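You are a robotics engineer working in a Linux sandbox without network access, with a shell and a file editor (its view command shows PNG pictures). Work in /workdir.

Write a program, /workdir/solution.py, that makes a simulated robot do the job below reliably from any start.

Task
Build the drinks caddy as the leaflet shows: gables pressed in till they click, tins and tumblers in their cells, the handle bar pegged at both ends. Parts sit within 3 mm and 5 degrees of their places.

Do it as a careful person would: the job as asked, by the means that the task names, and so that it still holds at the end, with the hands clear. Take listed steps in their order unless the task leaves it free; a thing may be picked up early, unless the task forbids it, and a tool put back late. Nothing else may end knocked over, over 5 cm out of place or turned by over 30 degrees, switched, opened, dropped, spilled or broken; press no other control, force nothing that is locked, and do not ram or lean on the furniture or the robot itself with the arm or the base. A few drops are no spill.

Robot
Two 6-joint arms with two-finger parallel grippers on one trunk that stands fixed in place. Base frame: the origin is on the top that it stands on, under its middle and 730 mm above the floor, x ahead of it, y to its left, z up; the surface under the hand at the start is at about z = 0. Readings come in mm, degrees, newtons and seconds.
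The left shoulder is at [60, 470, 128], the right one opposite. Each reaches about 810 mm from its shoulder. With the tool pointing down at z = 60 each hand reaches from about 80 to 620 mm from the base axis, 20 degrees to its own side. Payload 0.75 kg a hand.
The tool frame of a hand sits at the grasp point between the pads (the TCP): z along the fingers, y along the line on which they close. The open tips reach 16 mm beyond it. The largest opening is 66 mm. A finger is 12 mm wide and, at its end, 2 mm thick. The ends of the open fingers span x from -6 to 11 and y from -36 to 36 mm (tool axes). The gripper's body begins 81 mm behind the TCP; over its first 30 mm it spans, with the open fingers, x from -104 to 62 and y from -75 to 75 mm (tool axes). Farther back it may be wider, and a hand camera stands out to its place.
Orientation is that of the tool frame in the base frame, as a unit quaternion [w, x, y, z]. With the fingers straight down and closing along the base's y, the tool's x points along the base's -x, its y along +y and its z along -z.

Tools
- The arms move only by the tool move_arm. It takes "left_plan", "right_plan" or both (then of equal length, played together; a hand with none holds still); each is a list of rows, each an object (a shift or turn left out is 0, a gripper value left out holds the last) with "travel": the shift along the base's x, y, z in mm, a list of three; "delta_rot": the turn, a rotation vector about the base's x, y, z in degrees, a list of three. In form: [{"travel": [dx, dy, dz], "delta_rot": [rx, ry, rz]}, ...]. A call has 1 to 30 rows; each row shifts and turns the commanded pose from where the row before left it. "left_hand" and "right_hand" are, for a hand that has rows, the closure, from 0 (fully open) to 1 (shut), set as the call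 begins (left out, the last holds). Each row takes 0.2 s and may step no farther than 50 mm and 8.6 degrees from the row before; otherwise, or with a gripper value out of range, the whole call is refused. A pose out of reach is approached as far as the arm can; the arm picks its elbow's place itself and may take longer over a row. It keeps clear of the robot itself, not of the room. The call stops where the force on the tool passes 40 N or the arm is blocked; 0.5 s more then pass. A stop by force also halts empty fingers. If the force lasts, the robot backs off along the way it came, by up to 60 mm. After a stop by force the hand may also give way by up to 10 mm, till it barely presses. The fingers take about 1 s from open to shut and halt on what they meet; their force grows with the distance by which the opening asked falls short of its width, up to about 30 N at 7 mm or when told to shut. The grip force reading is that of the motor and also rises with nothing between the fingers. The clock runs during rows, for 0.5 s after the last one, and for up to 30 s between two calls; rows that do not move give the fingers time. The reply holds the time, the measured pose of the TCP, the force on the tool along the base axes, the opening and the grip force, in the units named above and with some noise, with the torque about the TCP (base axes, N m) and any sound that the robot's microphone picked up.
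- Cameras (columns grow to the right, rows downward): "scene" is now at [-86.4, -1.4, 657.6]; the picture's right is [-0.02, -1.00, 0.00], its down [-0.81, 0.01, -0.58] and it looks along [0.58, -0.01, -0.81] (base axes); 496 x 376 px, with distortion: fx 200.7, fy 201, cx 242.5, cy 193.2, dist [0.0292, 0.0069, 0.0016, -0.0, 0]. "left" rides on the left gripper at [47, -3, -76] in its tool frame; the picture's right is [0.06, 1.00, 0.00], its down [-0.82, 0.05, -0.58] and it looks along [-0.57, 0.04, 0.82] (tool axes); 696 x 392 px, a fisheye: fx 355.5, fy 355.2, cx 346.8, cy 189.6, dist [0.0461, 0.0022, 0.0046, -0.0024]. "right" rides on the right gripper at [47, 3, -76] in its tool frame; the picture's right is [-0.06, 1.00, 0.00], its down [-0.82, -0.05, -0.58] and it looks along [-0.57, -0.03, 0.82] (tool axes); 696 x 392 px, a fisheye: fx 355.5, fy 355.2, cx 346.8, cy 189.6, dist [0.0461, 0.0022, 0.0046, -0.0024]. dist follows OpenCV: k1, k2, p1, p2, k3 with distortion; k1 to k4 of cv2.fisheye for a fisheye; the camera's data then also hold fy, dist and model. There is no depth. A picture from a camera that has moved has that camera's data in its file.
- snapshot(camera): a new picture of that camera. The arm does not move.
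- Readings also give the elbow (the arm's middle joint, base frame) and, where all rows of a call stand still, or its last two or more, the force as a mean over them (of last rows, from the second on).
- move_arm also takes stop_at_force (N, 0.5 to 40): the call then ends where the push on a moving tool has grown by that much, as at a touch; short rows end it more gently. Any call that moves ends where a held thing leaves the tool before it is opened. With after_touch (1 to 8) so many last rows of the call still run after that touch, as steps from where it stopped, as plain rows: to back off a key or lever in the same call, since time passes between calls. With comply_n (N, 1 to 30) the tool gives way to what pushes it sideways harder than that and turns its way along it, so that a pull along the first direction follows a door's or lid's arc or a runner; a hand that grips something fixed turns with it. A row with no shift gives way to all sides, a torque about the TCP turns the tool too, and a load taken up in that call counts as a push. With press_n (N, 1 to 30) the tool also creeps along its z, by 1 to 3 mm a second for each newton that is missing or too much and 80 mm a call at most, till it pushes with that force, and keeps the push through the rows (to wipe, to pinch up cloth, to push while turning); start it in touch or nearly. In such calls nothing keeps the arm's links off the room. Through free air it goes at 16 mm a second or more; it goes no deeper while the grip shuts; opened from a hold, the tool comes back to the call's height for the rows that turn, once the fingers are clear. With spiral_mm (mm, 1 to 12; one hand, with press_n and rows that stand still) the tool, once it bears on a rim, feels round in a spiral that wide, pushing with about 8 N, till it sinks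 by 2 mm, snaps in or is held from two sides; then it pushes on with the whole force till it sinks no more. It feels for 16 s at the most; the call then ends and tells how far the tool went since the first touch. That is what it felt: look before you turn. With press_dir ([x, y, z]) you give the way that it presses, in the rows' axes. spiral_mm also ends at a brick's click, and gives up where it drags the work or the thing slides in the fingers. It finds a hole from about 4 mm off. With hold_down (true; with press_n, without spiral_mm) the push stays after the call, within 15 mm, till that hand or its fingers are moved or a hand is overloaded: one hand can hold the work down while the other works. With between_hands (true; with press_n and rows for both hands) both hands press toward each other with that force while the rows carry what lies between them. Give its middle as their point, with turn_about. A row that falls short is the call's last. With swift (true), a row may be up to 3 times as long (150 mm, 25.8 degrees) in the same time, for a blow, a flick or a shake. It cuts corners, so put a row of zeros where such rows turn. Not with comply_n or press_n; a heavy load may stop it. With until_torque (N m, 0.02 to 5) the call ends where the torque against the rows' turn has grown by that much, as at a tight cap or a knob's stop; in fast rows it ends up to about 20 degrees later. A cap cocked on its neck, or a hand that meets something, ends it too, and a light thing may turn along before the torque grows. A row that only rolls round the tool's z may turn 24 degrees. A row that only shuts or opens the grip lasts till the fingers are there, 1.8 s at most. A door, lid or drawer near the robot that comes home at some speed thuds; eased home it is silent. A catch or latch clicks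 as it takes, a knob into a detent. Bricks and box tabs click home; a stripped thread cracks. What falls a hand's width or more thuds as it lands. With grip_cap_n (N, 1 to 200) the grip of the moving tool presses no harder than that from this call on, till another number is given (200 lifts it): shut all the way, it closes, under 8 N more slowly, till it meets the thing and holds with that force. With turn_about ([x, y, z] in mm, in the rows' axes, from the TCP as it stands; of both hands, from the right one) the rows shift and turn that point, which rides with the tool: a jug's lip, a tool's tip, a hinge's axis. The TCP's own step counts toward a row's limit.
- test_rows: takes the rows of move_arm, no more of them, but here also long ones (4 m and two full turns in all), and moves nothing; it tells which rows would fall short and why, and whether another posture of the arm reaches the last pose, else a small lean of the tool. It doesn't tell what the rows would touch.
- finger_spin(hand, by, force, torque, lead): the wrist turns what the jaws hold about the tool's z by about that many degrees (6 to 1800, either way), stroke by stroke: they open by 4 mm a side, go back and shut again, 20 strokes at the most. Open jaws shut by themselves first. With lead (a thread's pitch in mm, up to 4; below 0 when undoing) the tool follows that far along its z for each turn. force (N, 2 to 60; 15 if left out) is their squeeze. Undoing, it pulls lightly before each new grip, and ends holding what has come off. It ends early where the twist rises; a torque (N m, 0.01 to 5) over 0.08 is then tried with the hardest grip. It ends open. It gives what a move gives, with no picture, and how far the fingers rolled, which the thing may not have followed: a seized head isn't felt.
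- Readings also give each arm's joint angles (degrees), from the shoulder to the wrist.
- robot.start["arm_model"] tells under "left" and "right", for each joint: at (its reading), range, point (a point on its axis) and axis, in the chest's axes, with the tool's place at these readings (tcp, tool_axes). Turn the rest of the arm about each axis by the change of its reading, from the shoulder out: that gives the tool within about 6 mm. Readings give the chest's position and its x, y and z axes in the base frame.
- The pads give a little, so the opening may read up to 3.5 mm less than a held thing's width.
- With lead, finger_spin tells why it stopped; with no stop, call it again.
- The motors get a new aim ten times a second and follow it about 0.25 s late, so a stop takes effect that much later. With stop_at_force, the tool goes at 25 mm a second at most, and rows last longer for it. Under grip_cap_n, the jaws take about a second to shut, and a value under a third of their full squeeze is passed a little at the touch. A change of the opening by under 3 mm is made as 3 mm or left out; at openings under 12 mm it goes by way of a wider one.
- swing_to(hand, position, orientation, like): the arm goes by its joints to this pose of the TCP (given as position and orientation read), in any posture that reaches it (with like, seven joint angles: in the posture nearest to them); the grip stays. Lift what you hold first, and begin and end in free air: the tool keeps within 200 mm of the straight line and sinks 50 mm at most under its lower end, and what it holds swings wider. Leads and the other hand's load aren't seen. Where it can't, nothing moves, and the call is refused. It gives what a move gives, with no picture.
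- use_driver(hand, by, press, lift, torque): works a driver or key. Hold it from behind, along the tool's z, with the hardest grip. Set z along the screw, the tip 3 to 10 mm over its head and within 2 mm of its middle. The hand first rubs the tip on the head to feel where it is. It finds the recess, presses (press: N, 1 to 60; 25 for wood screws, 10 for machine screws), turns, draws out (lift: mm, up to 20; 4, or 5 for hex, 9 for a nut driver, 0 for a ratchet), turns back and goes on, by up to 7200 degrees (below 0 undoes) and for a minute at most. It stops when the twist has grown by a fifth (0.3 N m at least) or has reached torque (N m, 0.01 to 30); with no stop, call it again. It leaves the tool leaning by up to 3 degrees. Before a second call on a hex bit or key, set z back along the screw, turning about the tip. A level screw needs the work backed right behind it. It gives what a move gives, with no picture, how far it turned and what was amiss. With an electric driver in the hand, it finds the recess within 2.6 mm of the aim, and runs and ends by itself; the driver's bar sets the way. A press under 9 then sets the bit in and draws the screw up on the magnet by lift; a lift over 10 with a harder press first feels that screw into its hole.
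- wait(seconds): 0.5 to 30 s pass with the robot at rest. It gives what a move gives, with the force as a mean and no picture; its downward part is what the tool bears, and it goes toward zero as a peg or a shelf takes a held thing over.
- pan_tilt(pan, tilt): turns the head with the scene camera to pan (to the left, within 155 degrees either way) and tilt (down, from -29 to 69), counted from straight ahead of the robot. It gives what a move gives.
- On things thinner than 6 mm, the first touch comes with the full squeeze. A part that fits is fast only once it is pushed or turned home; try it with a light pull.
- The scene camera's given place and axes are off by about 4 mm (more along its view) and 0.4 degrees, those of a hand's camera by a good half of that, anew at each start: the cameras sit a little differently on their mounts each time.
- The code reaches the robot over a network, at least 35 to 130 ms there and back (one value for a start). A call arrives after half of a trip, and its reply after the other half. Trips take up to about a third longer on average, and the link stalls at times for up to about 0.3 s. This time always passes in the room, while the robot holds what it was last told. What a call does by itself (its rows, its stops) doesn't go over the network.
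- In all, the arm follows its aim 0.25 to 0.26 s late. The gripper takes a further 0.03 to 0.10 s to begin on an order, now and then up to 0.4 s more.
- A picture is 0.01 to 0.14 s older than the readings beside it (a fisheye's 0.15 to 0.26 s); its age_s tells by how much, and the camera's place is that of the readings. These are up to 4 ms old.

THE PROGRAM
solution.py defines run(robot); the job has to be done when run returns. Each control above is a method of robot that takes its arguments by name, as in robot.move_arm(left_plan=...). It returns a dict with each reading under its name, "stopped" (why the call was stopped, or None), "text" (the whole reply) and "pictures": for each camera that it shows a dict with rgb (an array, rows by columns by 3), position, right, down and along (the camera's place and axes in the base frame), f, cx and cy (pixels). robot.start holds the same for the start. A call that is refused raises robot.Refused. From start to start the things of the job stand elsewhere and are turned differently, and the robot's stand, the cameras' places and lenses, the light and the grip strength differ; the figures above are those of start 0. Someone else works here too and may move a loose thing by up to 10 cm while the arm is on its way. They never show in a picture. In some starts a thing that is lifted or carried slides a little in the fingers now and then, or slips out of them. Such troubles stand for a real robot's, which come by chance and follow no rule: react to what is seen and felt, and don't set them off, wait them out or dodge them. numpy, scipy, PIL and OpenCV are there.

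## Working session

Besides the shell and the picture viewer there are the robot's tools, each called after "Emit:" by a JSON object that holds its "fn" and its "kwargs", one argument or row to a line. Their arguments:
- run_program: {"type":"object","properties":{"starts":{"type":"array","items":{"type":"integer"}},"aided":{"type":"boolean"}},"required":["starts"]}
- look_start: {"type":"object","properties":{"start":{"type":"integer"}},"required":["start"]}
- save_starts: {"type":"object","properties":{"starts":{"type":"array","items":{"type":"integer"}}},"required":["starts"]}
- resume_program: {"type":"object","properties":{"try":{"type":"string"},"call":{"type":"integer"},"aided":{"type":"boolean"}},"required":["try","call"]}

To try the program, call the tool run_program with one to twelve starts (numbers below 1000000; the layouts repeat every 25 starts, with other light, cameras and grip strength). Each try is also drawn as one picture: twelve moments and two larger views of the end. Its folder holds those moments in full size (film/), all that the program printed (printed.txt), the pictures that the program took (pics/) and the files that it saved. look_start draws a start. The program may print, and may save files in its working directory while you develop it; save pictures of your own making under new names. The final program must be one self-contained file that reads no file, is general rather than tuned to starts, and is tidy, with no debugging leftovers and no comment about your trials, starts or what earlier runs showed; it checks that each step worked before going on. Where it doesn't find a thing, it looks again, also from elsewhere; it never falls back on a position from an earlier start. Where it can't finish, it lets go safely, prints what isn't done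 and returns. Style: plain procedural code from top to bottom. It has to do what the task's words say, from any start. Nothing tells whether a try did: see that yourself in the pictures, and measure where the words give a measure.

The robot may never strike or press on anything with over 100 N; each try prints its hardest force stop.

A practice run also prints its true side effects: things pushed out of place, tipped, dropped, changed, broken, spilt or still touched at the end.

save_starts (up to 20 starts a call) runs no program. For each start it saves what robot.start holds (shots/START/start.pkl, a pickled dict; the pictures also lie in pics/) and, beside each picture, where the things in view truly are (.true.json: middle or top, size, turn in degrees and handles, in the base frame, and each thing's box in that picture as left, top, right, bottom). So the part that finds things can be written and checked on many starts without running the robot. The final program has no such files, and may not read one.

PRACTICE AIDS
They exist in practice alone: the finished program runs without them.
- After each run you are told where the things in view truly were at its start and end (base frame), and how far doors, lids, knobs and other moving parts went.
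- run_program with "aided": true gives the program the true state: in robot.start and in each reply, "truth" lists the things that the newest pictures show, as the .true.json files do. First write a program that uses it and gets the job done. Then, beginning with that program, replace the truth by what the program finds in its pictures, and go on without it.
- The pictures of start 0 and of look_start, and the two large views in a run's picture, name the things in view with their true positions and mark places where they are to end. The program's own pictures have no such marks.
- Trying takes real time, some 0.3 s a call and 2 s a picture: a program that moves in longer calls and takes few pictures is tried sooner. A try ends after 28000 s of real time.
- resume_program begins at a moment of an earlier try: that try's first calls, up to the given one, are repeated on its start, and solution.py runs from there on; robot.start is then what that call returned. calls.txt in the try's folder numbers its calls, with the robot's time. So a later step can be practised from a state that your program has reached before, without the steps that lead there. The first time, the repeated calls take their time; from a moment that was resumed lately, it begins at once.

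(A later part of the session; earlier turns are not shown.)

```bash
cd /workdir && cat src/c_vision.py
```

```text
# ---------------------------------------------------------------- pictures

def project(view, points):
    """Pixels of points in the base frame."""
    x, y, z = np.moveaxis((points - view.T[:3, 3]) @ view.T[:3, :3], -1, 0)
    k = view.dist
    if view.fisheye:
        r = np.hypot(x, y) + 1e-9
        t = np.arctan2(r, z)
        scale = t * np.polyval([k[3], k[2], k[1], k[0], 1], t * t) / r
        a, b = x * scale, y * scale
    else:
        x, y = (x / np.maximum(z, 1)).clip(-2, 2), (y / np.maximum(z, 1)).clip(-2, 2)
        rr = x * x + y * y
        scale = np.polyval([k[4], k[1], k[0], 1], rr)
        a = x * scale + 2 * k[2] * x * y + k[3] * (rr + 2 * x * x)
        b = y * scale + 2 * k[3] * x * y + k[2] * (rr + 2 * y * y)
    return np.stack([a, b], -1) * view.focus + view.centre


def rays_through(view, pixels):
    K = np.array([[view.focus[0], 0, view.centre[0]], [0, view.focus[1], view.centre[1]], [0, 0, 1]])
    undistort = cv2.fisheye.undistortPoints if view.fisheye else cv2.undistortPoints
    flat = undistort(np.asarray(pixels, float).reshape(-1, 1, 2), K, view.dist)[:, 0]
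    return unit(np.c_[flat, np.ones(len(flat))]) @ view.T[:3, :3].T


def given_pose(picture):
    u, _, v = np.linalg.svd(np.array([picture["right"], picture["down"], picture["along"]]).T)
    return pose(picture["position"], u @ v)


def new_view(camera, picture, T, screens):
    """A picture with its camera's pose and the parts of the robot that screen things in it."""
    return Record(camera=camera, T=T, screens=screens, rgb=picture["rgb"].astype(np.float32),
                  focus=np.array([picture["f"], picture["fy"]]), centre=np.array([picture["cx"], picture["cy"]]),
                  dist=np.array(picture["dist"], float), fisheye=picture["model"] == "fisheye")


def in_picture(view, pixels, border=0):
    return ((pixels > border) & (pixels < np.array(view.rgb.shape[1::-1]) - 1 - border)).all(-1)


def sample(image, pixels):
    flat = pixels.reshape(len(pixels), -1, 2).astype(np.float32)
    values = cv2.remap(image, flat, None, cv2.INTER_LINEAR, borderMode=cv2.BORDER_REPLICATE)
    return values.reshape(pixels.shape[:-1] + image.shape[2:])


def hue_of(rgb):
    """Red and blue against green, which shade leaves about the same."""
    logs = np.log(rgb + 6)
    return logs[..., ::2] - logs[..., 1:2]


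HUES = {"table": (-0.23, -0.07), "wood": (0.13, -0.44), "brown": (0.34, -0.56), "peg": (0.33, -0.54),
        "red": (0.9, -0.2), "blue": (-0.5, 0.36), "orange": (0.6, -0.95), "yellow": (0.06, -1.3), "purple": (0.5, 0.66)}
LOOK_ALIKES = {"wood": ("brown", "peg"), "brown": ("wood", "peg", "orange"), "peg": ("brown", "orange"),
               "steel": ("orange", "yellow", "purple")}


def likeness(rgb, colour):
    """From 0 to 1: how well pixels agree with a material."""
    if colour == "black":
        return 1 / (1 + (rgb[..., 1] / 50) ** 4)
    if colour == "steel":
        tolerance = 0.06 + 0.16 / (1 + (rgb[..., 1:2] / 60) ** 8)
        spread = (((hue_of(rgb) - (-0.02, 0.03)) / tolerance) ** 2).sum(-1)
        return 1 / (1 + (spread / 4) ** 2) / (1 + (rgb[..., 1] / 95) ** 6)
    usual = np.array(HUES[colour])
    size, way = norm(usual), unit(usual)
    miss = hue_of(rgb) - usual
    along = miss @ way
    spread = (along / np.where(along > 0, 0.4 * size, 0.24 * size)) ** 2
    spread += (miss @ [-way[1], way[0]] / (0.04 + 0.07 * size)) ** 2
    if colour == "peg":
        spread += (np.minimum(0, miss @ [1, 0.35]) / 0.033) ** 2 + (30 / (rgb[..., 1] + 1)) ** 4
    return 1 / (1 + (spread / 4) ** 2)


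def table_gains(view, bodies):
    """The gains that give the bare table its usual hue; None where too little of it shows."""
    height, width = view.rgb.shape[:2]
    pixels = np.stack(np.meshgrid(np.arange(6, width, 12), np.arange(6, height, 12)), -1).reshape(-1, 2)
    rays = rays_through(view, pixels)
    ground = view.T[:3, 3] - rays * view.T[2, 3] / np.minimum(rays[:, 2:], -1e-3)
    rgb = sample(cv2.blur(view.rgb, (5, 5)), pixels)
    bare = (ground[:, 0] > 60) & (ground[:, 0] < 500) & (np.abs(ground[:, 1]) < 420)
    bare &= (cast(bodies + view.screens, view.T[:3, 3], rays)[1] < 0) & (rgb[:, 1] > 55) & (rgb[:, 1] < 230)
    bare &= np.linalg.norm(hue_of(rgb) - HUES["table"], axis=1) < 0.22
    if bare.sum() < 40:
        return None
    red, blue = np.exp(1.06 * (HUES["table"] - np.median(hue_of(rgb[bare]), axis=0)))
    return np.array([red, 1, blue], np.float32) * 120 / np.median(rgb[bare, 1])


# ---------------------------------------------------------------- fitting shapes to edges

FIRM = 0.35


def freedom(spread, bodies=(), views=(), frame=None):
    """A way in which some bodies and cameras may be off together: three shifts and three turns in a frame."""
    frame = (list(bodies) + list(views))[0].T if frame is None else frame
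    return Record(spread=np.array(spread, float), bodies=list(bodies), views=list(views), frame=frame.copy())


def among(thing, things):
    return any(thing is other for other in things)


def visible_marks(view, body, scene):
    """The body's edge marks that should show in a picture, and what should lie on their two sides."""
    shape, R, eye = body.shape, body.T[:3, :3], view.T[:3, 3]
    points = apply(body.T, shape.marks)
    distance = np.linalg.norm(points - eye, axis=1)
    sight = (points - eye) / distance[:, None]
    one, two = shape.one @ R.T, shape.two @ R.T
    front_one, front_two = (one * sight).sum(1) < 0, (two * sight).sum(1) < 0
    across = np.cross(sight, shape.along @ R.T)
    pixels = project(view, points)
    keep = np.where((one * two).sum(1) > 0.9, front_one != front_two, front_one | front_two)
    keep &= in_picture(view, pixels, 4) & (np.linalg.norm(across, axis=1) > 0.25) & (sight @ view.T[:3, 2] > 0.3)
    keep = np.flatnonzero(keep)
    keep = keep[np.unique(pixels[keep] // 3, axis=0, return_index=True)[1]]
    if len(keep) < 3:
        return None
    points, distance, sight, across = points[keep], distance[keep], sight[keep], unit(across[keep])
    across *= np.sign((across * (one + two)[keep]).sum(1))[:, None]
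    aside = across * 1.2 / view.focus[0]
    reach, met, normals = cast(scene, eye, unit(np.vstack([sight - aside, sight + aside])))
    reach, met, normals = reach.reshape(2, -1), met.reshape(2, -1), normals.reshape(2, -1, 3)
    colours = np.array([other.shape.colour for other in scene] + ["table"])[met]
    flush = (colours[0] == colours[1]) & ((normals[0] * normals[1]).sum(1) > 0.95) & (np.abs(reach[0] - reach[1]) < 4)
    keep = (met[0] == [other is body for other in scene].index(True)) & ~flush & (colours[1] != "dark")
    keep &= (reach.min(0) > distance - 3 - 0.03 * distance)
    if keep.sum() < 3:
        return None
    return Record(view=view, body=body, points=points[keep], across=across[keep] * distance[keep, None] / view.focus[0],
                  along=np.cross(sight, across)[keep] * distance[keep, None] / view.focus[0],
                  same=(colours[0] == colours[1])[keep], lit=(normals[0, :, 2] - normals[1, :, 2])[keep])


def find_edges(marks, reach):
    """Adds to each mark the three likeliest edges on a line across it: offsets in pixels, and weights."""
    view, colour = marks.view, marks.body.shape.colour
    pixels = project(view, marks.points)
    tangent = unit(project(view, marks.points + marks.along) - pixels)
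    marks.normal = tangent[:, ::-1] * [1, -1]
    marks.normal *= np.sign((marks.normal * (project(view, marks.points + marks.across) - pixels)).sum(1))[:, None]
    offsets = np.arange(-reach - 3, reach + 3.1, 0.5)
    lines = pixels[:, None] + marks.normal[:, None] * offsets[:, None]
    rgb = np.mean([sample(view.rgb, lines + k * tangent[:, None]) for k in (-1.2, 0, 1.2)], axis=0)
    slope = np.linalg.norm(ndimage.gaussian_filter1d(rgb, 1.3, axis=1, order=1), axis=2)
    before, here, after = slope[:, 4:-6], slope[:, 5:-5], slope[:, 6:-4]
    inner, outer = rgb[:, 1:-9], rgb[:, 9:-1]
    contrast = here / (12 + (inner + outer).mean(2) / 2)
    weights = ((here > before) & (here >= after)) * contrast ** 2 / (contrast ** 2 + 0.04 ** 2)
    brighter = np.tanh(5 * np.log((inner.sum(2) + 20) / (outer.sum(2) + 20)))
    shading = 0.5 + 0.5 * brighter * np.tanh(3 * marks.lit + 0.6)[:, None]
    own = likeness(rgb, colour)
    weights *= (0.03 + own[:, 1:-9]) * np.where(marks.same[:, None], shading, 1 - 0.9 * own[:, 9:-1])
    weights *= in_picture(view, lines[:, 5:-5], 2)
    best = np.argsort(-weights, axis=1)[:, :3]
    fine = offsets[5:-5] + (0.25 * (before - after) / np.minimum(before - 2 * here + after, -1e-6)).clip(-0.3, 0.3)
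    marks.offsets, marks.weights = np.take_along_axis(fine, best, 1), np.take_along_axis(weights, best, 1)
    return marks


def edge_slopes(marks, freedoms):
    """How many pixels each mark moves across its edge for each usual error of the freedoms."""
    pixels = project(marks.view, marks.points)
    pull = np.stack([((project(marks.view, marks.points + 0.1 * axis) - pixels) * marks.normal).sum(1) * 10
                     for axis in np.eye(3)], 1)
    blocks = []
    for free in freedoms:
        R, sign = free.frame[:3, :3], among(marks.body, free.bodies) - among(marks.view, free.views)
        lever = np.radians(np.cross(marks.points - free.frame[:3, 3], pull))
        blocks.append(sign * np.hstack([pull @ R, lever @ R]) * free.spread)
    return np.hstack(blocks)


def best_step(slopes, offsets, weights, so_far, reach):
    """The errors that lay most marks on edges, and the information on them."""
    def shares(x, blur):
        miss = offsets - (x @ slopes.T)[..., None]
        return weights * np.exp(-0.5 * (miss / blur) ** 2)

    def merit(x, blur):
        return 0.3 * np.log(0.1 + shares(x, blur).sum(-1)).sum(-1) - 0.5 * ((x + so_far) ** 2).sum(-1)

    def climb(x, blurs):
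        for blur in blurs:
            share = shares(x, blur)
            share /= 0.1 + share.sum(1, keepdims=True)
            scale = 0.3 / blur ** 2
            information = scale * (slopes.T * share.sum(1)) @ slopes + np.eye(len(x))
            x = np.linalg.solve(information, scale * slopes.T @ (share * offsets).sum(1) - so_far)
        return x, information

    blurs = list(np.geomspace(max(reach / 4, 1), 0.6, 7)) + [0.6] * 2
    starts = [np.zeros(len(so_far))]
    if reach > 5:
        ways = np.linalg.svd(slopes, full_matrices=False)
        spans = np.minimum(1.3, 0.45 * reach * math.sqrt(len(slopes)) / (ways.S[:4] + 1e-9))
        tries = np.random.default_rng(0).normal(size=(400, len(spans))) * spans @ ways.Vh[:4]
        starts += list(tries[np.argsort(-merit(tries, blurs[0]))[:8]])
    return max((climb(x, blurs) for x in starts), key=lambda found: merit(found[0], 0.8))


def riders(free):
    return free.bodies + free.views + [screen for view in free.views for screen in view.screens]


def displace(free, errors):
    change = free.frame @ twist(errors * free.spread) @ inverse(free.frame)
    for thing in riders(free):
        thing.T = change @ thing.T
    free.frame = change @ free.frame


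def fit(views, bodies, scene, freedoms, reaches):
    """Moves bodies and cameras, within the freedoms, till the edges agree with the pictures."""
    freedoms = [Record(**vars(free)) for free in freedoms]
    so_far, information, found = np.zeros(6 * len(freedoms)), np.eye(6 * len(freedoms)), []
    for reach in reaches:
        found = [visible_marks(view, body, scene + view.screens) for view in views for body in bodies]
        found = [find_edges(marks, reach) for marks in found if marks]
        if not found:
            break
        for marks in found:
            marks.slopes = edge_slopes(marks, freedoms)
        step, information = best_step(*(np.vstack([getattr(marks, name) for marks in found])
                                        for name in ("slopes", "offsets", "weights")), so_far, reach)
        so_far += step
        for marks in found:
            marks.hits = ((np.abs(marks.offsets - (marks.slopes @ step)[:, None]) < 1.1) & (marks.weights > 0.15)).any(1)
        for free, errors in zip(freedoms, step.reshape(-1, 6)):
            displace(free, errors)
    return Record(marks=found, information=information, errors=so_far.reshape(-1, 6))


def support(result, *bodies):
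    """The share of some bodies' expected edges that the pictures showed."""
    hits = [marks.hits for marks in result.marks if among(marks.body, bodies)]
    return sum(hit.sum() for hit in hits) / (sum(len(hit) for hit in hits) + 5)


def firmness(result, bodies):
    """The support of just those edges that hold the first freedom in its worst direction."""
    shown, expected = np.zeros((6, 6)), np.zeros((6, 6))
    for marks in result.marks:
        if among(marks.body, bodies):
            slopes = marks.slopes[:, :6]
            shown += slopes[marks.hits].T @ slopes[marks.hits]
            expected += slopes.T @ slopes
    slack = (1e-3 * np.trace(expected) + 1e-9) * np.eye(6)
    return np.linalg.eigvals(np.linalg.solve(expected + slack, shown + slack * support(result, *bodies))).real.min()


def fit_widely(views, bodies, scene, freedoms, reaches, tries=10):
    """The best of some fits, each begun with what the first freedom moves somewhere else; a firm one is the last."""
    things, judged = [thing for free in freedoms for thing in riders(free)], freedoms[0].bodies
    starts, results = [thing.T for thing in things], []
    for errors in np.vstack([np.zeros(6), 2 * np.random.default_rng(5).normal(size=(tries, 6))]):
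        for thing, T in zip(things, starts):
            thing.T = T
        loose = [Record(**vars(free)) for free in freedoms]
        displace(loose[0], errors * (freedoms[0].spread > 1.2))
        result = fit(views, bodies, scene, loose, reaches)
        result.firmness, result.poses = firmness(result, judged), [thing.T for thing in things]
        results.append(result)
        if result.firmness > FIRM:
            break
    best = max(results, key=lambda result: support(result, *judged) + 0.5 * result.firmness + 0.04 * (result is results[0]))
    for thing, T in zip(things, best.poses):
        thing.T = T
    return best


# ---------------------------------------------------------------- searching by colour

def expected_sight(view, bodies, step=3):
    """Per pixel: how far away those bodies or the robot show, and the colour that they have there."""
    height, width = view.rgb.shape[:2]
    pixels = np.stack(np.meshgrid(np.arange(0, width, step), np.arange(0, height, step)), -1) + (step - 1) / 2
    reach, met, _ = cast(bodies + view.screens, view.T[:3, 3], rays_through(view, pixels))
    colours = np.array([body.shape.colour for body in bodies + view.screens] + ["table"])[met]
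    depth, colours = (layer.reshape(pixels.shape[:2]).repeat(step, 0).repeat(step, 1)[:height, :width]
                      for layer in (reach.astype(np.float32), colours))
    return Record(depth=depth, colours=colours)


def colour_map(view, colour, expected):
    """Per pixel: above zero for the colour, below for any other, and zero where nothing can be told."""
    image = (likeness(cv2.GaussianBlur(view.rgb, (0, 0), 0.7 + 0.5 * view.fisheye), colour) - 0.4).astype(np.float32)
    explained = np.isin(expected.colours, ["dark", colour, *LOOK_ALIKES.get(colour, ())])
    image[explained] = image[[0, -1]] = image[:, [0, -1]] = 0
    return image


def agreement(view, image, depth, marks, poses, width):
    """For each pose: how well marks have their colour on the inside and, on the outline, not on the outside."""
    points, along, one, two = (np.einsum("nij,mj->nmi", poses[:, :3, :3], part) for part in marks)
    points = points + poses[:, None, :3, 3]
    sight = points - view.T[:3, 3]
    across = np.cross(sight, along)
    across = unit(across * np.sign((across * (one + two)).sum(-1, keepdims=True)))
    outline = (one * sight).sum(-1) * (two * sight).sum(-1) < 0
    inside = project(view, points - np.where(outline[..., None], across * width, (one + two) * 1.5))
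    shown = np.linalg.norm(sight, axis=-1) < sample(depth, inside) + 8
    inner, outer = sample(image, inside) * shown, sample(image, project(view, points + across * width)) * shown
    return inner.mean(1) - 0.7 * (outer * outline).sum(1) / (outline.sum(1) + 2)


def hunt(views, parts, low, high, known=(), resting=True, count=1):
    """Poses, best first and with their merits, at which a group of parts would explain the pictures.

    The parts are bodies posed in the group's frame; low and high bound the space that is searched.
    A resting group stands on the table; any other may lie anyhow."""
    random = np.random.default_rng(1)
    sights = [expected_sight(view, list(known)) for view in views]
    layers = []
    for colour in dict.fromkeys(part.shape.colour for part in parts):
        marks = np.hstack([[apply(part.T, part.shape.marks)]
                           + [way @ part.T[:3, :3].T for way in (part.shape.along, part.shape.one, part.shape.two)]
                           for part in parts if part.shape.colour == colour])
        layers.append((marks[:, random.permutation(marks.shape[1])[:130]],
                       [colour_map(view, colour, sight) for view, sight in zip(views, sights)]))
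    marks, images = layers[0]
    size = norm(np.ptp(marks[0], axis=0))
    spots = random.uniform(low, high, (300, 200, 3))
    votes = np.array([sample(image, project(view, spots)) for view, image in zip(views, images)])
    seeds = spots[(votes.min(0) > -0.1) & (votes.sum(0) > 0.15 * min(2, len(views)))]
    if not len(seeds):
        return []

    def merits(poses, blur):
        total = 0
        for layer_marks, layer_images in layers:
            for view, image, sight in zip(views, layer_images, sights):
                grain = norm(poses[0, :3, 3] - view.T[:3, 3]) / view.focus[0]
                soft = cv2.GaussianBlur(image, (0, 0), max(0.3, blur / grain))
                total = total + agreement(view, soft, sight.depth, layer_marks, poses, max(2.5, grain, blur))
        return total / len(layers) / len(views)

    free = np.array([1, 1, 0, 0, 0, 1] if resting else [1] * 6)
    poses = np.tile(np.eye(4), (1200, 1, 1))
    poses[:, :3, :3] = Rotation.from_rotvec(random.uniform(-math.pi, math.pi, (1200, 3)) * free[3:]).as_matrix()
    anchors = np.einsum("nij,nj->ni", poses[:, :3, :3], random.choice(marks[0], 1200))
    poses[:, :3, 3] = (random.choice(seeds, 1200) - anchors) * free[:3]
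    scores = merits(poses, size / 30)
    for stride, kept in zip(np.geomspace(0.1, 0.008, 9), (60, 50, 40, 30, 24, 18, 14, 12, 12)):
        poses = poses[apart(poses, scores, size * (stride if count == 1 else 0.3))[:kept]].repeat(16, 0)
        steps = random.normal(size=(len(poses), 6)) * free * stride * (np.arange(len(poses)) % 16 > 0)[:, None]
        poses[:, :3, :3] = Rotation.from_rotvec(steps[:, 3:] * 2.5).as_matrix() @ poses[:, :3, :3]
        poses[:, :3, 3] += steps[:, :3] * size
        scores = merits(poses, size * stride / 3)
    return [(poses[i], scores[i]) for i in apart(poses, scores, size / 3)[:count]]


def apart(poses, scores, distance):
    """The numbers of the best poses, leaving out those near a better one."""
    left, chosen = np.argsort(-scores), []
    while len(left) and len(chosen) < 60:
        chosen.append(left[0])
        left = left[np.linalg.norm(poses[left, :3, 3] - poses[left[0], :3, 3], axis=1) > distance]
    return chosen
```

```bash
cd /workdir && cat src/d_motion.py
```

```text
# ---------------------------------------------------------------- moving
#
# Each joint rests somewhere in a band round its command: it trails by its friction and hangs by its
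# share of the weight. The commands lead by that much, and a Kalman filter learns the amounts:
# sag (6), friction (6) and the error of the book-kept command (6).

SAG = np.array([0.0, 1.25, 0.25, 0.0, 0.17, 0.0])
FRICTION = np.array([0.12, 1.15, 0.4, 0.08, 0.2, 0.12])
LAG_SPREAD = np.r_[0.1, 0.3, 0.2, 0.2, 0.2, 0.1, 0.2 * FRICTION, 3, 3, 6, 0.5, 0.5, 0.5]
SCATTER = np.array([0.55, 0.55, 0.55, 0.12, 0.12, 0.12])
COMPLIANCE = np.array([0.24, 0.26, 0.2, 0.8, 0.55, 1.0])
FULL_OPENING = 66.0


def new_arm(hand, reading):
    q = read_joints(hand, reading)
    arm = Record(hand=hand, q=q, lag=np.r_[SAG, FRICTION, np.zeros(6)], lag_cov=np.diag(LAG_SPREAD ** 2),
                 base=np.eye(4), offsets=np.zeros(6), mount=np.eye(4),
                 camera=inverse(forward(hand, q)) @ given_pose(reading["pictures"][hand]),
                 opening=reading[hand + "_grip_width"], force=np.zeros(3), holds=None, hold=None, grip=None)
    lose_command(arm)
    return arm


def tool(arm, q=None):
    """Where the tool truly is, or would be at other joint readings."""
    return arm.base @ forward(arm.hand, (arm.q if q is None else q) + arm.offsets)


def postures(arm, poses):
    """The joint readings for true poses."""
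    return solve_joints(arm.hand, inverse(arm.base) @ poses) - arm.offsets


def joints_for(arm, T, spare=0.0):
    """The joint readings for a pose; None unless it lies within reach with that many degrees to spare."""
    q = postures(arm, T)
    return q if spare_of(q) > spare else None


def arm_bodies(arm, q=None):
    joints = chain(arm.hand, arm.q if q is None else q)[1]
    links = [link_body(joints[0] * [1, 1, 0], joints[0], 75), link_body(joints[0], joints[2], 50),
             link_body(joints[2], joints[3], 50)]
    return gripper_bodies(tool(arm, q), arm.opening) + links


def carry(arm):
    if arm.holds:
        arm.holds.T = tool(arm) @ inverse(arm.grip)


def take_reading(job, reading):
    for arm in job.arms.values():
        arm.q = read_joints(arm.hand, reading)
        arm.opening = reading[arm.hand + "_grip_width"]
        arm.force = np.array(reading[arm.hand + "_force"])
        carry(arm)
    job.clicks += str(reading.get("heard")).count("snap")
    return reading


def weight_shares(q):
    """How each joint's sag and friction compare with those at a middling reach."""
    lever = (0.55 * math.sin(math.radians(q[1] + 11)) + 0.45 * math.sin(math.radians(q[1] + q[2]))) / 0.75
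    return np.array([1, lever, 1, 1, 1, 1]), np.array([1, 0.4 + 0.6 * abs(lever), 1, 1, 1, 1])


def command_for(arm, q, side):
    """The command under which the joints come to rest at q, when they get there from that side."""
    hanging, rubbing = weight_shares(q)
    return moved(forward(arm.hand, q + side * rubbing * arm.lag[6:12] - hanging * arm.lag[:6]), -arm.lag[12:])


def learn_lag(arm, sliding, distance):
    """Updates the lag model from the joints that were sliding when the arm came to rest."""
    aimed = solve_joints(arm.hand, moved(arm.command, arm.lag[12:]))
    if spare_of(aimed) < -5:
        return
    hanging, rubbing = weight_shares(arm.q)
    to_joints = np.linalg.inv(jacobian(arm.hand, arm.q))
    arm.lag_cov[12:, 12:] += np.diag((0.35 + min(distance, 300) / 90) * SCATTER) ** 2
    H = np.hstack([np.diag(hanging), -np.diag(rubbing * arm.side), to_joints])
    miss = wrap(arm.q - aimed) - H[:, :12] @ arm.lag[:12]
    noise = to_joints * SCATTER ** 2 @ to_joints.T + np.diag(np.where(sliding, 0.03, FRICTION) ** 2)
    gain = arm.lag_cov @ H.T @ np.linalg.inv(H @ arm.lag_cov @ H.T + noise)
    arm.lag = arm.lag + gain @ miss
    arm.lag[6:12] = arm.lag[6:12].clip(0.4 * FRICTION, 2 * FRICTION)
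    arm.lag_cov = arm.lag_cov - gain @ H @ arm.lag_cov


def send(job, arm, commands, still=0, **options):
    """Plays a list of commanded poses; returns the last reading."""
    rows, last = [], arm.command
    for command in commands:
        step = gap(last, command)
        count = int(max(norm(step[:3]) / 49, norm(step[3:]) / 8.5)) + 1
        rows += [step / count] * count
        last = command
    rows += [np.zeros(6)] * still
    for batch in np.array_split(rows, math.ceil(len(rows) / 30)):
        plan = [{"travel": row[:3].tolist(), "delta_rot": row[3:].tolist()} for row in batch]
        reading = take_reading(job, job.robot.move_arm(**{arm.hand + "_plan": plan}, **options))
        for row in batch:
            arm.command = moved(arm.command, row)
        reading["stopped"] = reading["stopped"] or reading.get("cut short")
        if reading["stopped"]:
            lose_command(arm)
            break
    check_hold(job, arm)
    return reading


def check_hold(job, arm):
    if arm.holds and arm.opening < 0.4 * arm.hold.width:
        part, arm.holds = arm.holds, None
        lose(job, part)
        raise Trouble(f"the {part.kind} slipped out of the fingers")


def group_of(job, base):
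    """A body with all that stands on or in it."""
    return [base] + [body for body in job.bodies if body.base is base]


def lose(job, body):
    """Forgets where a thing is, with all that it carries."""
    body.last_seen, body.base, body.done = body.T, None, False
    for part in group_of(job, body):
        part.T = None


def lose_command(arm):
    """Where the command is not known, it is taken to be the one that holds the arm where it is."""
    arm.side = np.zeros(6)
    arm.lag[12:] = arm.lag_cov[12:, :] = arm.lag_cov[:, 12:] = 0
    arm.lag_cov[12:, 12:] = np.diag(LAG_SPREAD[12:]) ** 2
    arm.command = command_for(arm, arm.q, arm.side)


def eased(size):
    """The shares of a way at which rows end, easing in and out; at full speed it would take size rows."""
    count = math.ceil(size) + (2 if size > 1 else 0)
    speeds = np.minimum(1, np.minimum(np.arange(1, count + 1) / 2, np.arange(count, 0, -1) ** 2 / 6))
    return np.cumsum(speeds) / speeds.sum()


def line(arm, A, B, pace):
    """Joint angles, a row apart, on the straight way from A to B."""
    step = gap(A, B)
    size = max(norm(step[:3]) / pace, norm(step[3:]) / min(7.5, pace / 3), 0.1)
    path = [joints_for(arm, moved(A, step * share)) for share in eased(size)]
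    if any(q is None for q in path):
        raise NoWay(f"a pose is out of the {arm.hand} arm's reach")
    return path


def sweep(hand, a, b, pace):
    """Joint angles, a row apart, on the even way from one posture to another."""
    spots = np.array([forward(hand, a + (b - a) * share)[:3, 3] for share in np.linspace(0, 1, 5)])
    length = np.linalg.norm(np.diff(spots, axis=0), axis=1).sum()
    turned = max(np.abs(b - a).max(), norm(gap(forward(hand, a), forward(hand, b))[3:]))
    return [a + (b - a) * share for share in eased(max(length / pace, turned / 7.5, 0.1))]


def follow(job, arm, path, still=1, free=True, **options):
    """Leads the arm through joint angles. With free, it touches nothing and the lag is learnt."""
    commands, before, start = [], arm.q, arm.q
    for q in path:
        arm.side = (arm.side + (q - before) / (0.03 + 0.1 * FRICTION)).clip(-1, 1)
        commands.append(command_for(arm, q, arm.side))
        before = q
    reading = send(job, arm, commands, still, **options)
    if free and still and not reading["stopped"]:
        learn_lag(arm, (arm.q - start) * arm.side > 0.1, 7 * np.abs(arm.q - start).max())
    return reading


def go(job, arm, target, pace=30, **options):
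    return follow(job, arm, line(arm, tool(arm), target, pace), **options)


def bear_on(job, arm, q, force):
    """Pushes on what the tool touches in a posture, leading each joint by as much as it gives under that force."""
    give = COMPLIANCE * (np.degrees(jacobian(arm.hand, q)[:3]).T @ force / 1000)
    start, end = solve_joints(arm.hand, np.array([arm.command, command_for(arm, q + give, arm.side)]))
    return send(job, arm, [forward(arm.hand, start + (end - start) * share) for share in np.linspace(0.15, 1, 7)], still=3)


def back_off(job, arm, distance):
    """Draws the tool back along its fingers, or as far as the arm can."""
    for share in (1, 0.8, 0.6, 0.4):
        target = tool(arm) @ pose(-share * distance * UP)
        if joints_for(arm, target, 1) is not None:
            return go(job, arm, target, 10, free=False, still=2)


def closure(arm, width):
    return {arm.hand + "_hand": min(1.0, max(0.0, 1 - width / FULL_OPENING))}


def set_opening(job, arm, width, **options):
    return send(job, arm, [], 1, **closure(arm, width), **options)


# ---------------------------------------------------------------- keeping clear

POST = make_shape("dark", [round_piece((60, 0), (60, 30), sides=8), box(-130, 40, -40, 40, 30, 560),
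                           box(-200, 20, -110, 110, 540, 780)], 0)
PALM_POINTS = np.vstack([PALM.marks[PALM.marks[:, 2] > -150],
                         [(x, y + x / 4, -68) for x in (-20, -7, 7, 20) for y in range(-64, 65, 13)],
                         [(x + y / 4, y, -82) for x in range(-100, -35, 9) for y in (-12, 0, 12)]])
LINK_SPOTS = np.linspace(0, 1, 7)[:, None]
BEND_RADIUS = 62.0
WALL_WAYS = np.array([[1, 0], [0, 1], [0, -1]])
CELL, CORNER = 10.0, np.array([-250.0, -900.0])
NOWHERE = Record(heights=np.full((1, 1), -1e3), walls=np.full(3, 1e4))


def hand_points(opening, held=None, grip=None):
    """Points on a hand, and on what it holds, in the tool's frame."""
    points = [finger.marks + [0, side * opening / 2, 0] for side, finger in zip((-1, 1), FINGERS)] + [PALM_POINTS]
    if held:
        points.append(apply(inverse(grip), held.shape.marks[::3]))
    return np.vstack(points)


def placed_bodies(job):
    return [body for body in job.bodies if body.T is not None]


def fixed_obstacles(job, but):
    return [body for body in placed_bodies(job) if not among(body, but)] + [new_body("post", np.eye(4), POST)]


def obstacles(job, arm):
    return fixed_obstacles(job, [arm.holds]) + arm_bodies(job.arms[OTHER[arm.hand]])


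def above_ground(job, points):
    """How high points lie above the table and the strange things on it."""
    cells = ((points[..., :2] - CORNER) / CELL).round().astype(int).clip(0, np.array(job.heights.shape) - 1)
    return points[..., 2] - job.heights[cells[..., 0], cells[..., 1]]


def room_for(job, points, radii, bodies, enough):
    """The least distance, up to enough, from some balls to the table, walls, strange things and those bodies."""
    to_walls = (job.walls - points[:, :2] @ WALL_WAYS.T).min(1)
    room = min(enough, (np.minimum(above_ground(job, points), to_walls) - radii).min())
    for body in bodies:
        corners = apply(body.T, body.shape.corners)
        slack = (radii + enough)[:, None]
        near = np.flatnonzero(((points > corners.min(0) - slack) & (points < corners.max(0) + slack)).all(1))
        if len(near):
            wary = 12 if body.shape.colour == "dark" else 0
            depth = depth_in(body.shape, apply(inverse(body.T), points[near]))
            room = min(room, (depth - radii[near]).min() - wary)
    return room


def clearance(job, arm, path, points, bodies, enough=30.0, margins=0.0):
    """The least room, beyond any margins, that an arm has on a path, with those points in its tool's frame."""
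    balls = []
    for q in path:
        T, joints, _ = chain(arm.hand, q + arm.offsets)
        bend = joints[0] + rz(q[0]) @ ry(q[1]) @ (ELBOW[2] * UP)
        balls.append(np.vstack([apply(T, points), joints[2] + LINK_SPOTS * (joints[3] - joints[2]), apply(T, [0, 0, -160]), bend]))
    balls = apply(arm.base, balls)
    radii = np.r_[np.zeros(len(points)), np.full(len(LINK_SPOTS) + 1, 42.0), BEND_RADIUS] + np.broadcast_to(margins, len(path))[:, None]
    gripper = balls[:, :len(points)] - SHOULDER[arm.hand]
    own_base = np.maximum(np.hypot(gripper[..., 0], gripper[..., 1]) - 80, gripper[..., 2] - 50) - radii[:, :len(points)]
    return min(own_base.min(), room_for(job, balls.reshape(-1, 3), radii.ravel(), bodies, enough))


def raised(arm, q, level):
    """The posture with the tool lifted to a level, and drawn in if it has to be."""
    T = tool(arm, q)
    inward = unit((SHOULDER[arm.hand] - T[:3, 3]) * [1, 1, 0])
    for pull in range(0, 200, 25):
        lifted = joints_for(arm, shifted(T, max(0, level - T[2, 3]) * UP + pull * inward), 3)
        if lifted is not None and np.abs(lifted - q).max() < 90:
            return lifted
    return q


def plain_detours(arm, start, goal):
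    """Lists of postures by way of which an arm may get to a goal: up and across, or first back along the fingers."""
    levels = (0, 150, 190, 230, 270, 310, 360)
    for level in levels:
        yield [raised(arm, start, level), raised(arm, goal, level)]
    for back, level in itertools.product((60, 120), levels[::2]):
        if (q := joints_for(arm, tool(arm, start) @ pose(-back * UP), 3)) is not None:
            yield [q, raised(arm, q, level), raised(arm, goal, level)]


def winding_detours(start, goal, is_free):
    """A list of postures found by growing a random tree from either end, if the two meet."""
    def nearest(tree, q):
        return min(tree, key=lambda way: norm((way[-1] - q) * [1, 1, 1, 0.4, 0.5, 0.3]))

    random, trees = np.random.default_rng(2), ([[start]], [[goal]])
    for number in range(500):
        own, other = trees[number % 2], trees[1 - number % 2]
        aim = (own[random.integers(len(own))][-1] + random.normal(size=6) * random.choice([6, 15, 30]) * [1, 1, 1, 1.5, 1.5, 1.5])
        way = nearest(own, aim) + [aim.clip(JOINT_LOW + 5, JOINT_HIGH - 5)]
        if is_free(*way[-2:]):
            own.append(way)
            rest = nearest(other, way[-1])
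            if is_free(way[-1], rest[-1]):
                stops, kept = (way + rest[::-1])[::1 - 2 * (number % 2)], [0]
                while kept[-1] < len(stops) - 1:
                    later = range(len(stops) - 1, kept[-1] + 1, -1)
                    kept.append(next((i for i in later if is_free(stops[kept[-1]], stops[i])), kept[-1] + 1))
                yield [stops[i] for i in kept]
                return


def rows_through(arm, stops, pace):
    """Joint angles, a row apart, through some postures. The first and the last stretch are straight."""
    path = stops[:1]
    for number, (a, b) in enumerate(zip(stops, stops[1:])):
        if np.abs(b - a).max() > 0.01:
            straight = number in (0, len(stops) - 2) and min(spare_of(a), spare_of(b)) > 1
            path += line(arm, tool(arm, a), tool(arm, b), pace) if straight else sweep(arm.hand, a, b, pace)
    return path


def route(job, arm, goal, winding):
    """Joint angles, a row apart, on a free way to a posture; only with winding may it be other than a plain one."""
    start, bodies, points = arm.q, obstacles(job, arm), hand_points(arm.opening, arm.holds, arm.grip)
    at_ends = [min(job.margin, clearance(job, arm, [q], points, bodies)) for q in (start, goal)]
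    ends = [forward(arm.hand, q)[:3, 3] for q in (start, goal)]

    def has_room(path, wanted):
        spots = np.array([forward(arm.hand, q)[:3, 3] for q in path])
        needs = [room - 1 + 0.3 * np.maximum(0, np.linalg.norm(spots - end, axis=1) - 70) for room, end in zip(at_ends, ends)]
        return spots[:, 2].max() < 480 and clearance(job, arm, path, points, bodies, 1, np.minimum(wanted, np.minimum(*needs))) >= 0

    for wanted in (job.margin, job.margin / (3 if winding else 1.5)) if at_ends[1] > -13 else ():
        more = winding_detours(start, goal, lambda a, b: has_room([b], wanted) and has_room(sweep(arm.hand, a, b, 18), wanted))
        for detour in itertools.chain(plain_detours(arm, start, goal), more if winding else ()):
            with contextlib.suppress(NoWay):
                if has_room(rows_through(arm, [start, *detour, goal], 18), wanted):
                    return rows_through(arm, [start, *detour, goal], 34 if arm.holds else 44)
    raise NoWay(f"the {arm.hand} arm finds no free way")


def travel(job, arm, target, winding=False, **options):
    """Takes the tool to a pose by a free way."""
    goal = joints_for(arm, target)
    if goal is None:
        raise NoWay(f"a pose is out of the {arm.hand} arm's reach")
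    if follow(job, arm, route(job, arm, goal, winding), 2, **options)["stopped"]:
        raise Trouble(f"the {arm.hand} arm was stopped on its way")


def park(job, arm):
    """Takes an arm out of the way, and out of the head camera's view of the work."""
    side = np.sign(SHOULDER[arm.hand][1])
    home = pose([290, side * 420, 330], rz(-side * 10) @ ry(-15) @ DOWN)
    if norm(gap(tool(arm), home)[:3]) > 30:
        with contextlib.suppress(NoWay):
            travel(job, arm, home, winding=True)
```

```bash
cd /workdir && cat src/e_looking.py src/f_finding.py
```

```text
# ---------------------------------------------------------------- looking

def camera_pose(arm, q=None):
    return tool(arm, q) @ arm.camera @ arm.mount


def look(job, camera):
    """Takes a picture, balanced so that the table has its usual colour."""
    picture = job.robot.snapshot(camera=camera)["pictures"][camera]
    screens = []
    if camera == "scene":
        T = job.head_error @ given_pose(picture)
    else:
        arm = job.arms[camera]
        arm.q = solve_joints(camera, given_pose(picture) @ inverse(arm.camera))
        T = camera_pose(arm)
        carry(arm)
    for arm in job.arms.values():
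        parts = arm_bodies(arm)
        screens += parts[:2] if arm.hand == camera else parts
    view = new_view(camera, picture, T, screens)
    gains = table_gains(view, placed_bodies(job))
    if gains is not None:
        job.gains[camera].append(gains)
    if job.gains[camera]:
        view.rgb *= np.median(job.gains[camera][-9:], axis=0)
    return view


def viewpoint(arm, target, azimuth, dip, distance):
    """The tool's pose from which its camera sees a point between the open fingers."""
    R = rz(azimuth) @ ry(dip - 65) @ DOWN
    eye = target - distance * R @ ry(-25) @ UP
    return pose(eye - R @ arm.camera[:3, 3], R)


def viewpoints(job, arm, target, dips, distances, azimuths=range(0, 360, 20)):
    """The viewpoints that an arm reaches."""
    found = []
    for azimuth, dip, distance in itertools.product(azimuths, dips, distances):
        T = viewpoint(arm, target, azimuth, dip, distance)
        q = joints_for(arm, T, 8)
        if q is not None:
            found.append(Record(T=T, q=q, azimuth=azimuth, dip=dip, distance=distance))
    return found


def make_way(job, arm, poses):
    """Parks the other arm if it would be near this one at those poses."""
    other = job.arms[OTHER[arm.hand]]
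    points = hand_points(FULL_OPENING, arm.holds, arm.grip)
    if not other.holds and clearance(NOWHERE, arm, postures(arm, np.array(poses)), points, arm_bodies(other)) < 30:
        park(job, other)


def reach(job, arm, target, **options):
    """Takes the tool to a pose, with the other arm out of the way."""
    make_way(job, arm, [target])
    try:
        travel(job, arm, target, **options)
    except NoWay:
        park(job, job.arms[OTHER[arm.hand]])
        travel(job, arm, target, winding=True, **options)


def free_viewpoints(job, arm, choices, cost, avoided=()):
    """Those of some viewpoints at which an arm is clear of all things, the cheapest first."""
    points, bodies = hand_points(FULL_OPENING), fixed_obstacles(job, []) + list(avoided)
    return (choice for choice in sorted(choices, key=cost) if clearance(job, arm, [choice.q], points, bodies) >= job.margin)


def look_from(job, arm, choices, go_there=reach):
    """A picture from the first of some viewpoints that an arm gets to."""
    for choice in itertools.islice(choices, 4):
        with contextlib.suppress(NoWay):
            if norm(gap(tool(arm), choice.T)) > 8 or arm.opening < FULL_OPENING - 3:
                go_there(job, arm, choice.T, **closure(arm, FULL_OPENING))
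            return look(job, arm.hand)
    raise NoWay(f"the {arm.hand} camera finds no place to look from")


def effort(arm, q):
    return np.abs(q - arm.q).max()


# ---------------------------------------------------------------- calibrating
#
# The motors read each joint with a constant error, and each arm's base and camera sit a little off
# their given places. All this follows from pictures of the caddy's floor and of the fingertips, taken
# in very different postures.

CALIBRATION_SPREAD = np.array([[1.2, 0.6, 0.6, 2.5, 2, 2.5], [3, 3, 2, 0.3, 0.3, 0.01], [1.5, 1.5, 1.5, 0.2, 0.2, 0.2]])


def new_sight(arm, q, T, error, result, slack):
    """A measured camera pose with what turns a miss against it into standard deviations."""
    cov = np.linalg.inv(result.information) * np.outer(error.spread, error.spread) + np.diag(slack) ** 2
    return Record(hand=arm.hand, q=q, T=T, whiten=np.linalg.inv(np.linalg.cholesky(cov)))


def sight_fingertips(arm, view):
    """Measures the hand camera's pose against its fingertips; None if they do not show well."""
    tips = finger_bodies(tool(arm), arm.opening, FINGERTIPS)
    bare = Record(**dict(vars(view), screens=[]))
    error = freedom([3, 3, 3, 0.6, 0.6, 0.6], views=[bare], frame=tool(arm))
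    result = fit([bare], tips, tips, [error], (20, 5, 3))
    if min(support(result, tip) for tip in tips) < 0.3:
        return None
    return new_sight(arm, None, inverse(tool(arm)) @ bare.T, error, result, [0.4, 0.25, 0.4, 0.15, 0.15, 0.15])


def sight_floor(job, arm, view, rough):
    """Measures the hand camera's pose against the floor; None if the floor does not show well."""
    floor = job.floor
    if rough:
        reach = np.array([170, 170, 0])
        found = hunt([view], [new_body("floor", pose(12 * UP))], floor.T[:3, 3] - reach, floor.T[:3, 3] + reach)
        if not found:
            return None
        seen = min((found[0][0] @ pose(12 * UP, rz(half)) for half in (0, 180)), key=lambda T: norm(gap(T, floor.T)[3:]))
        if norm(gap(seen, floor.T)[3:]) < 12:
            view.T = floor.T @ inverse(seen) @ view.T
            for screen in view.screens:
                screen.T = floor.T @ inverse(seen) @ screen.T
    error = freedom([8, 8, 8, 3, 3, 3], views=[view], frame=floor.T)
    result = fit([view], [floor], placed_bodies(job), [error], (20, 8, 3, 3))
    if support(result, floor) < 0.55:
        return None
    return new_sight(arm, arm.q, inverse(floor.T) @ view.T, error, result, [0.2, 0.2, 0.2, 0.05, 0.05, 0.05])


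def solve_calibration(job, sights):
    start = job.floor.T

    def residuals(x):
        for arm, (offsets, base, mount) in zip(job.arms.values(), x[:36].reshape(2, 3, 6) * CALIBRATION_SPREAD):
            shoulder = pose(SHOULDER[arm.hand])
            arm.offsets, arm.base, arm.mount = offsets, shoulder @ twist(base) @ inverse(shoulder), twist(mount)
        job.floor.T = start @ pose([10 * x[36], 10 * x[37], 0], rz(3 * x[38]))
        rows = [x]
        for sight in sights:
            arm = job.arms[sight.hand]
            seen = arm.camera @ arm.mount if sight.q is None else inverse(job.floor.T) @ camera_pose(arm, sight.q)
            rows.append(sight.whiten @ gap(np.eye(4), seen @ inverse(sight.T)))
        return np.concatenate(rows)

    job.calibration = least_squares(residuals, np.r_[job.calibration[:36], 0, 0, 0], loss="soft_l1", f_scale=3,
                                    ftol=1e-4, max_nfev=12).x
    residuals(job.calibration)


def calibrate(job):
    """Calibrates both arms; what the head camera has found is then moved as the floor's place was."""
    sights, surveyed = [], job.floor.T
    for arm in job.arms.values():
        choices = viewpoints(job, arm, job.floor.T[:3, 3], (35, 50, 65, 80), (240, 300, 360))
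        visited, taken, parked = [], 0, arm_bodies(job.arms[OTHER[arm.hand]])
        while taken < 7 and len(visited) < 12:
            def cost(choice):
                if not visited:
                    return effort(arm, choice.q) + 3 * abs(choice.dip - 60)
                novelty = min(norm((choice.q - q) * [2, 1, 1, 1, 1, 0.5]) for q in visited)
                return 0.25 * effort(arm, choice.q) - novelty
            try:
                view = look_from(job, arm, free_viewpoints(job, arm, choices, cost, parked), travel)
            except NoWay:
                break
            visited.append(arm.q)
            tips = sight_fingertips(arm, view) if taken < 2 else None
            sight = sight_floor(job, arm, view, rough=taken < 3)
            if sight:
                sights += [sight, tips] if tips else [sight]
                taken += 1
                solve_calibration(job, sights)
        if taken < 4:
            raise Trouble(f"the {arm.hand} camera does not see the caddy's floor")
        park(job, arm)
    job.head_error = pose(gap(surveyed, job.floor.T)[:3]) @ job.head_error
    for body in placed_bodies(job):
        if body is not job.floor:
            body.T = shifted(body.T, gap(surveyed, job.floor.T)[:3])


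# ---------------------------------------------------------------- finding things

SEARCHED = (([60, -560], [680, 760]), ([60, -280], [680, 760]))


def map_room(job, views):
    """Finds the table's far edges, and how high any strange things on it may be."""
    ground = np.stack(np.meshgrid(*map(np.arange, job.heights.shape), [0], indexing="ij"), -1)[:, :, 0] * CELL
    ground[..., :2] += CORNER
    column = ground[:, :, None] + np.arange(0, 330, 15)[:, None] * UP
    bare, odd = np.zeros((2,) + column.shape[:3], bool)
    for view in views:
        hidden = ndimage.binary_dilation(expected_sight(view, placed_bodies(job)).colours != "table", iterations=5)
        table = likeness(cv2.GaussianBlur(view.rgb, (0, 0), 1), "table") > 0.35
        pixels = project(view, column)
        shown = in_picture(view, pixels, 2) & ((column - view.T[:3, 3]) @ view.T[:3, 2] > 150)
        bare |= shown & (sample(np.float32(table), pixels) > 0.5)
        odd |= shown & (sample(np.float32(~table & ~hidden), pixels) > 0.5)
    top = ndimage.binary_opening(bare[..., 0], iterations=2)
    xs, ys = ground[top.sum(1) > 20, 0, 0], ground[0, top.sum(0) > 20, 1]
    job.walls = np.array([xs.max(initial=600), ys.max(initial=560), -ys.min(initial=-560)])
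    strange = ndimage.binary_opening(odd[..., 0] & ~bare[..., 0], iterations=2)
    inside = (ground[..., 0] > 0) & (ground[..., :2] @ WALL_WAYS.T < job.walls - 20).all(-1)
    heights = np.minimum(15 * np.cumprod(~bare, axis=2).sum(2), 50 + 1.5 * CELL * ndimage.distance_transform_edt(strange))
    job.heights = ndimage.grey_dilation(heights * (strange & inside), size=3)


def rest_pose(body):
    return pose(-body.shape.low[2] * UP)


def put_group(job, body, T):
    """Sets a body to a pose; what it carries goes with it."""
    for part in group_of(job, body)[1:]:
        part.T = T @ part.seat
    body.T = T


def candidates(job, body, views, low, high, count=1):
    """Poses and merits at which a loose thing, standing as it should, may be."""
    group = group_of(job, body)
    parts = [new_body(part.kind, rest_pose(body) @ (np.eye(4) if part is body else part.seat), TELLING.get(part.kind))
             for part in sorted(group, key=lambda part: part.shape.colour == "wood")]
    heights = apply(parts[0].T, parts[0].shape.corners)[:, 2]
    known = [other for other in placed_bodies(job) if not among(other, group)]
    found = hunt(views, parts, [*low[:2], heights.min()], [*high[:2], heights.max()], known, count=count)
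    return [(T @ rest_pose(body), merit) for T, merit in found]


def mirrors_table(view, T):
    """Whether the side of a tumbler at that pose has the table's colour, as polished steel has."""
    side = T[:3, 3] + 20 * unit((view.T[:3, 3] - T[:3, 3]) * [1, 1, 0]) + np.arange(0, 50, 8)[:, None] * UP
    return likeness(sample(view.rgb, project(view, side)), "table").mean() > 0.5


def find_standing(job, body, view, low, high):
    """Looks in a picture for a loose thing that stands as it should; tells whether it was found."""
    group, found = group_of(job, body), []
    for T, merit in candidates(job, body, [view], low, high, count=8 if body.kind == "tumbler" else 4):
        if body is job.floor and body.last_seen is not None and norm(gap(T, body.last_seen)[3:]) > 90:
            T = T @ pose(R=rz(180))
        if merit > (0.1 if body.shape.colour == "wood" else 0.37) and (body.kind != "tumbler" or mirrors_table(view, T)):
            put_group(job, body, T)
            found.append((merit + support(refine(job, body, [view], 5), *group), [part.T for part in group]))
    best = max(found, key=lambda item: item[0], default=(0, None))
    for number, part in enumerate(group):
        part.T = best[1][number] if best[0] > 0.65 else None
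    return body.T is not None


def scene_view(job, pan, tilt=58):
    take_reading(job, job.robot.pan_tilt(pan=pan, tilt=tilt))
    take_reading(job, job.robot.wait(seconds=0.5))
    return look(job, "scene")


def survey(job):
    """Looks with the head camera for what stands on the table and is not yet known; returns the pictures."""
    for arm in job.arms.values():
        park(job, arm)
    views = [scene_view(job, pan) for pan in (40, -40, 0)][::-1]
    for body in job.bodies:
        if body.T is None and body.base is None and body.kind != "peg":
            any(find_standing(job, body, view, *SEARCHED[body.kind in LIDS]) for view in views)
    return views
```

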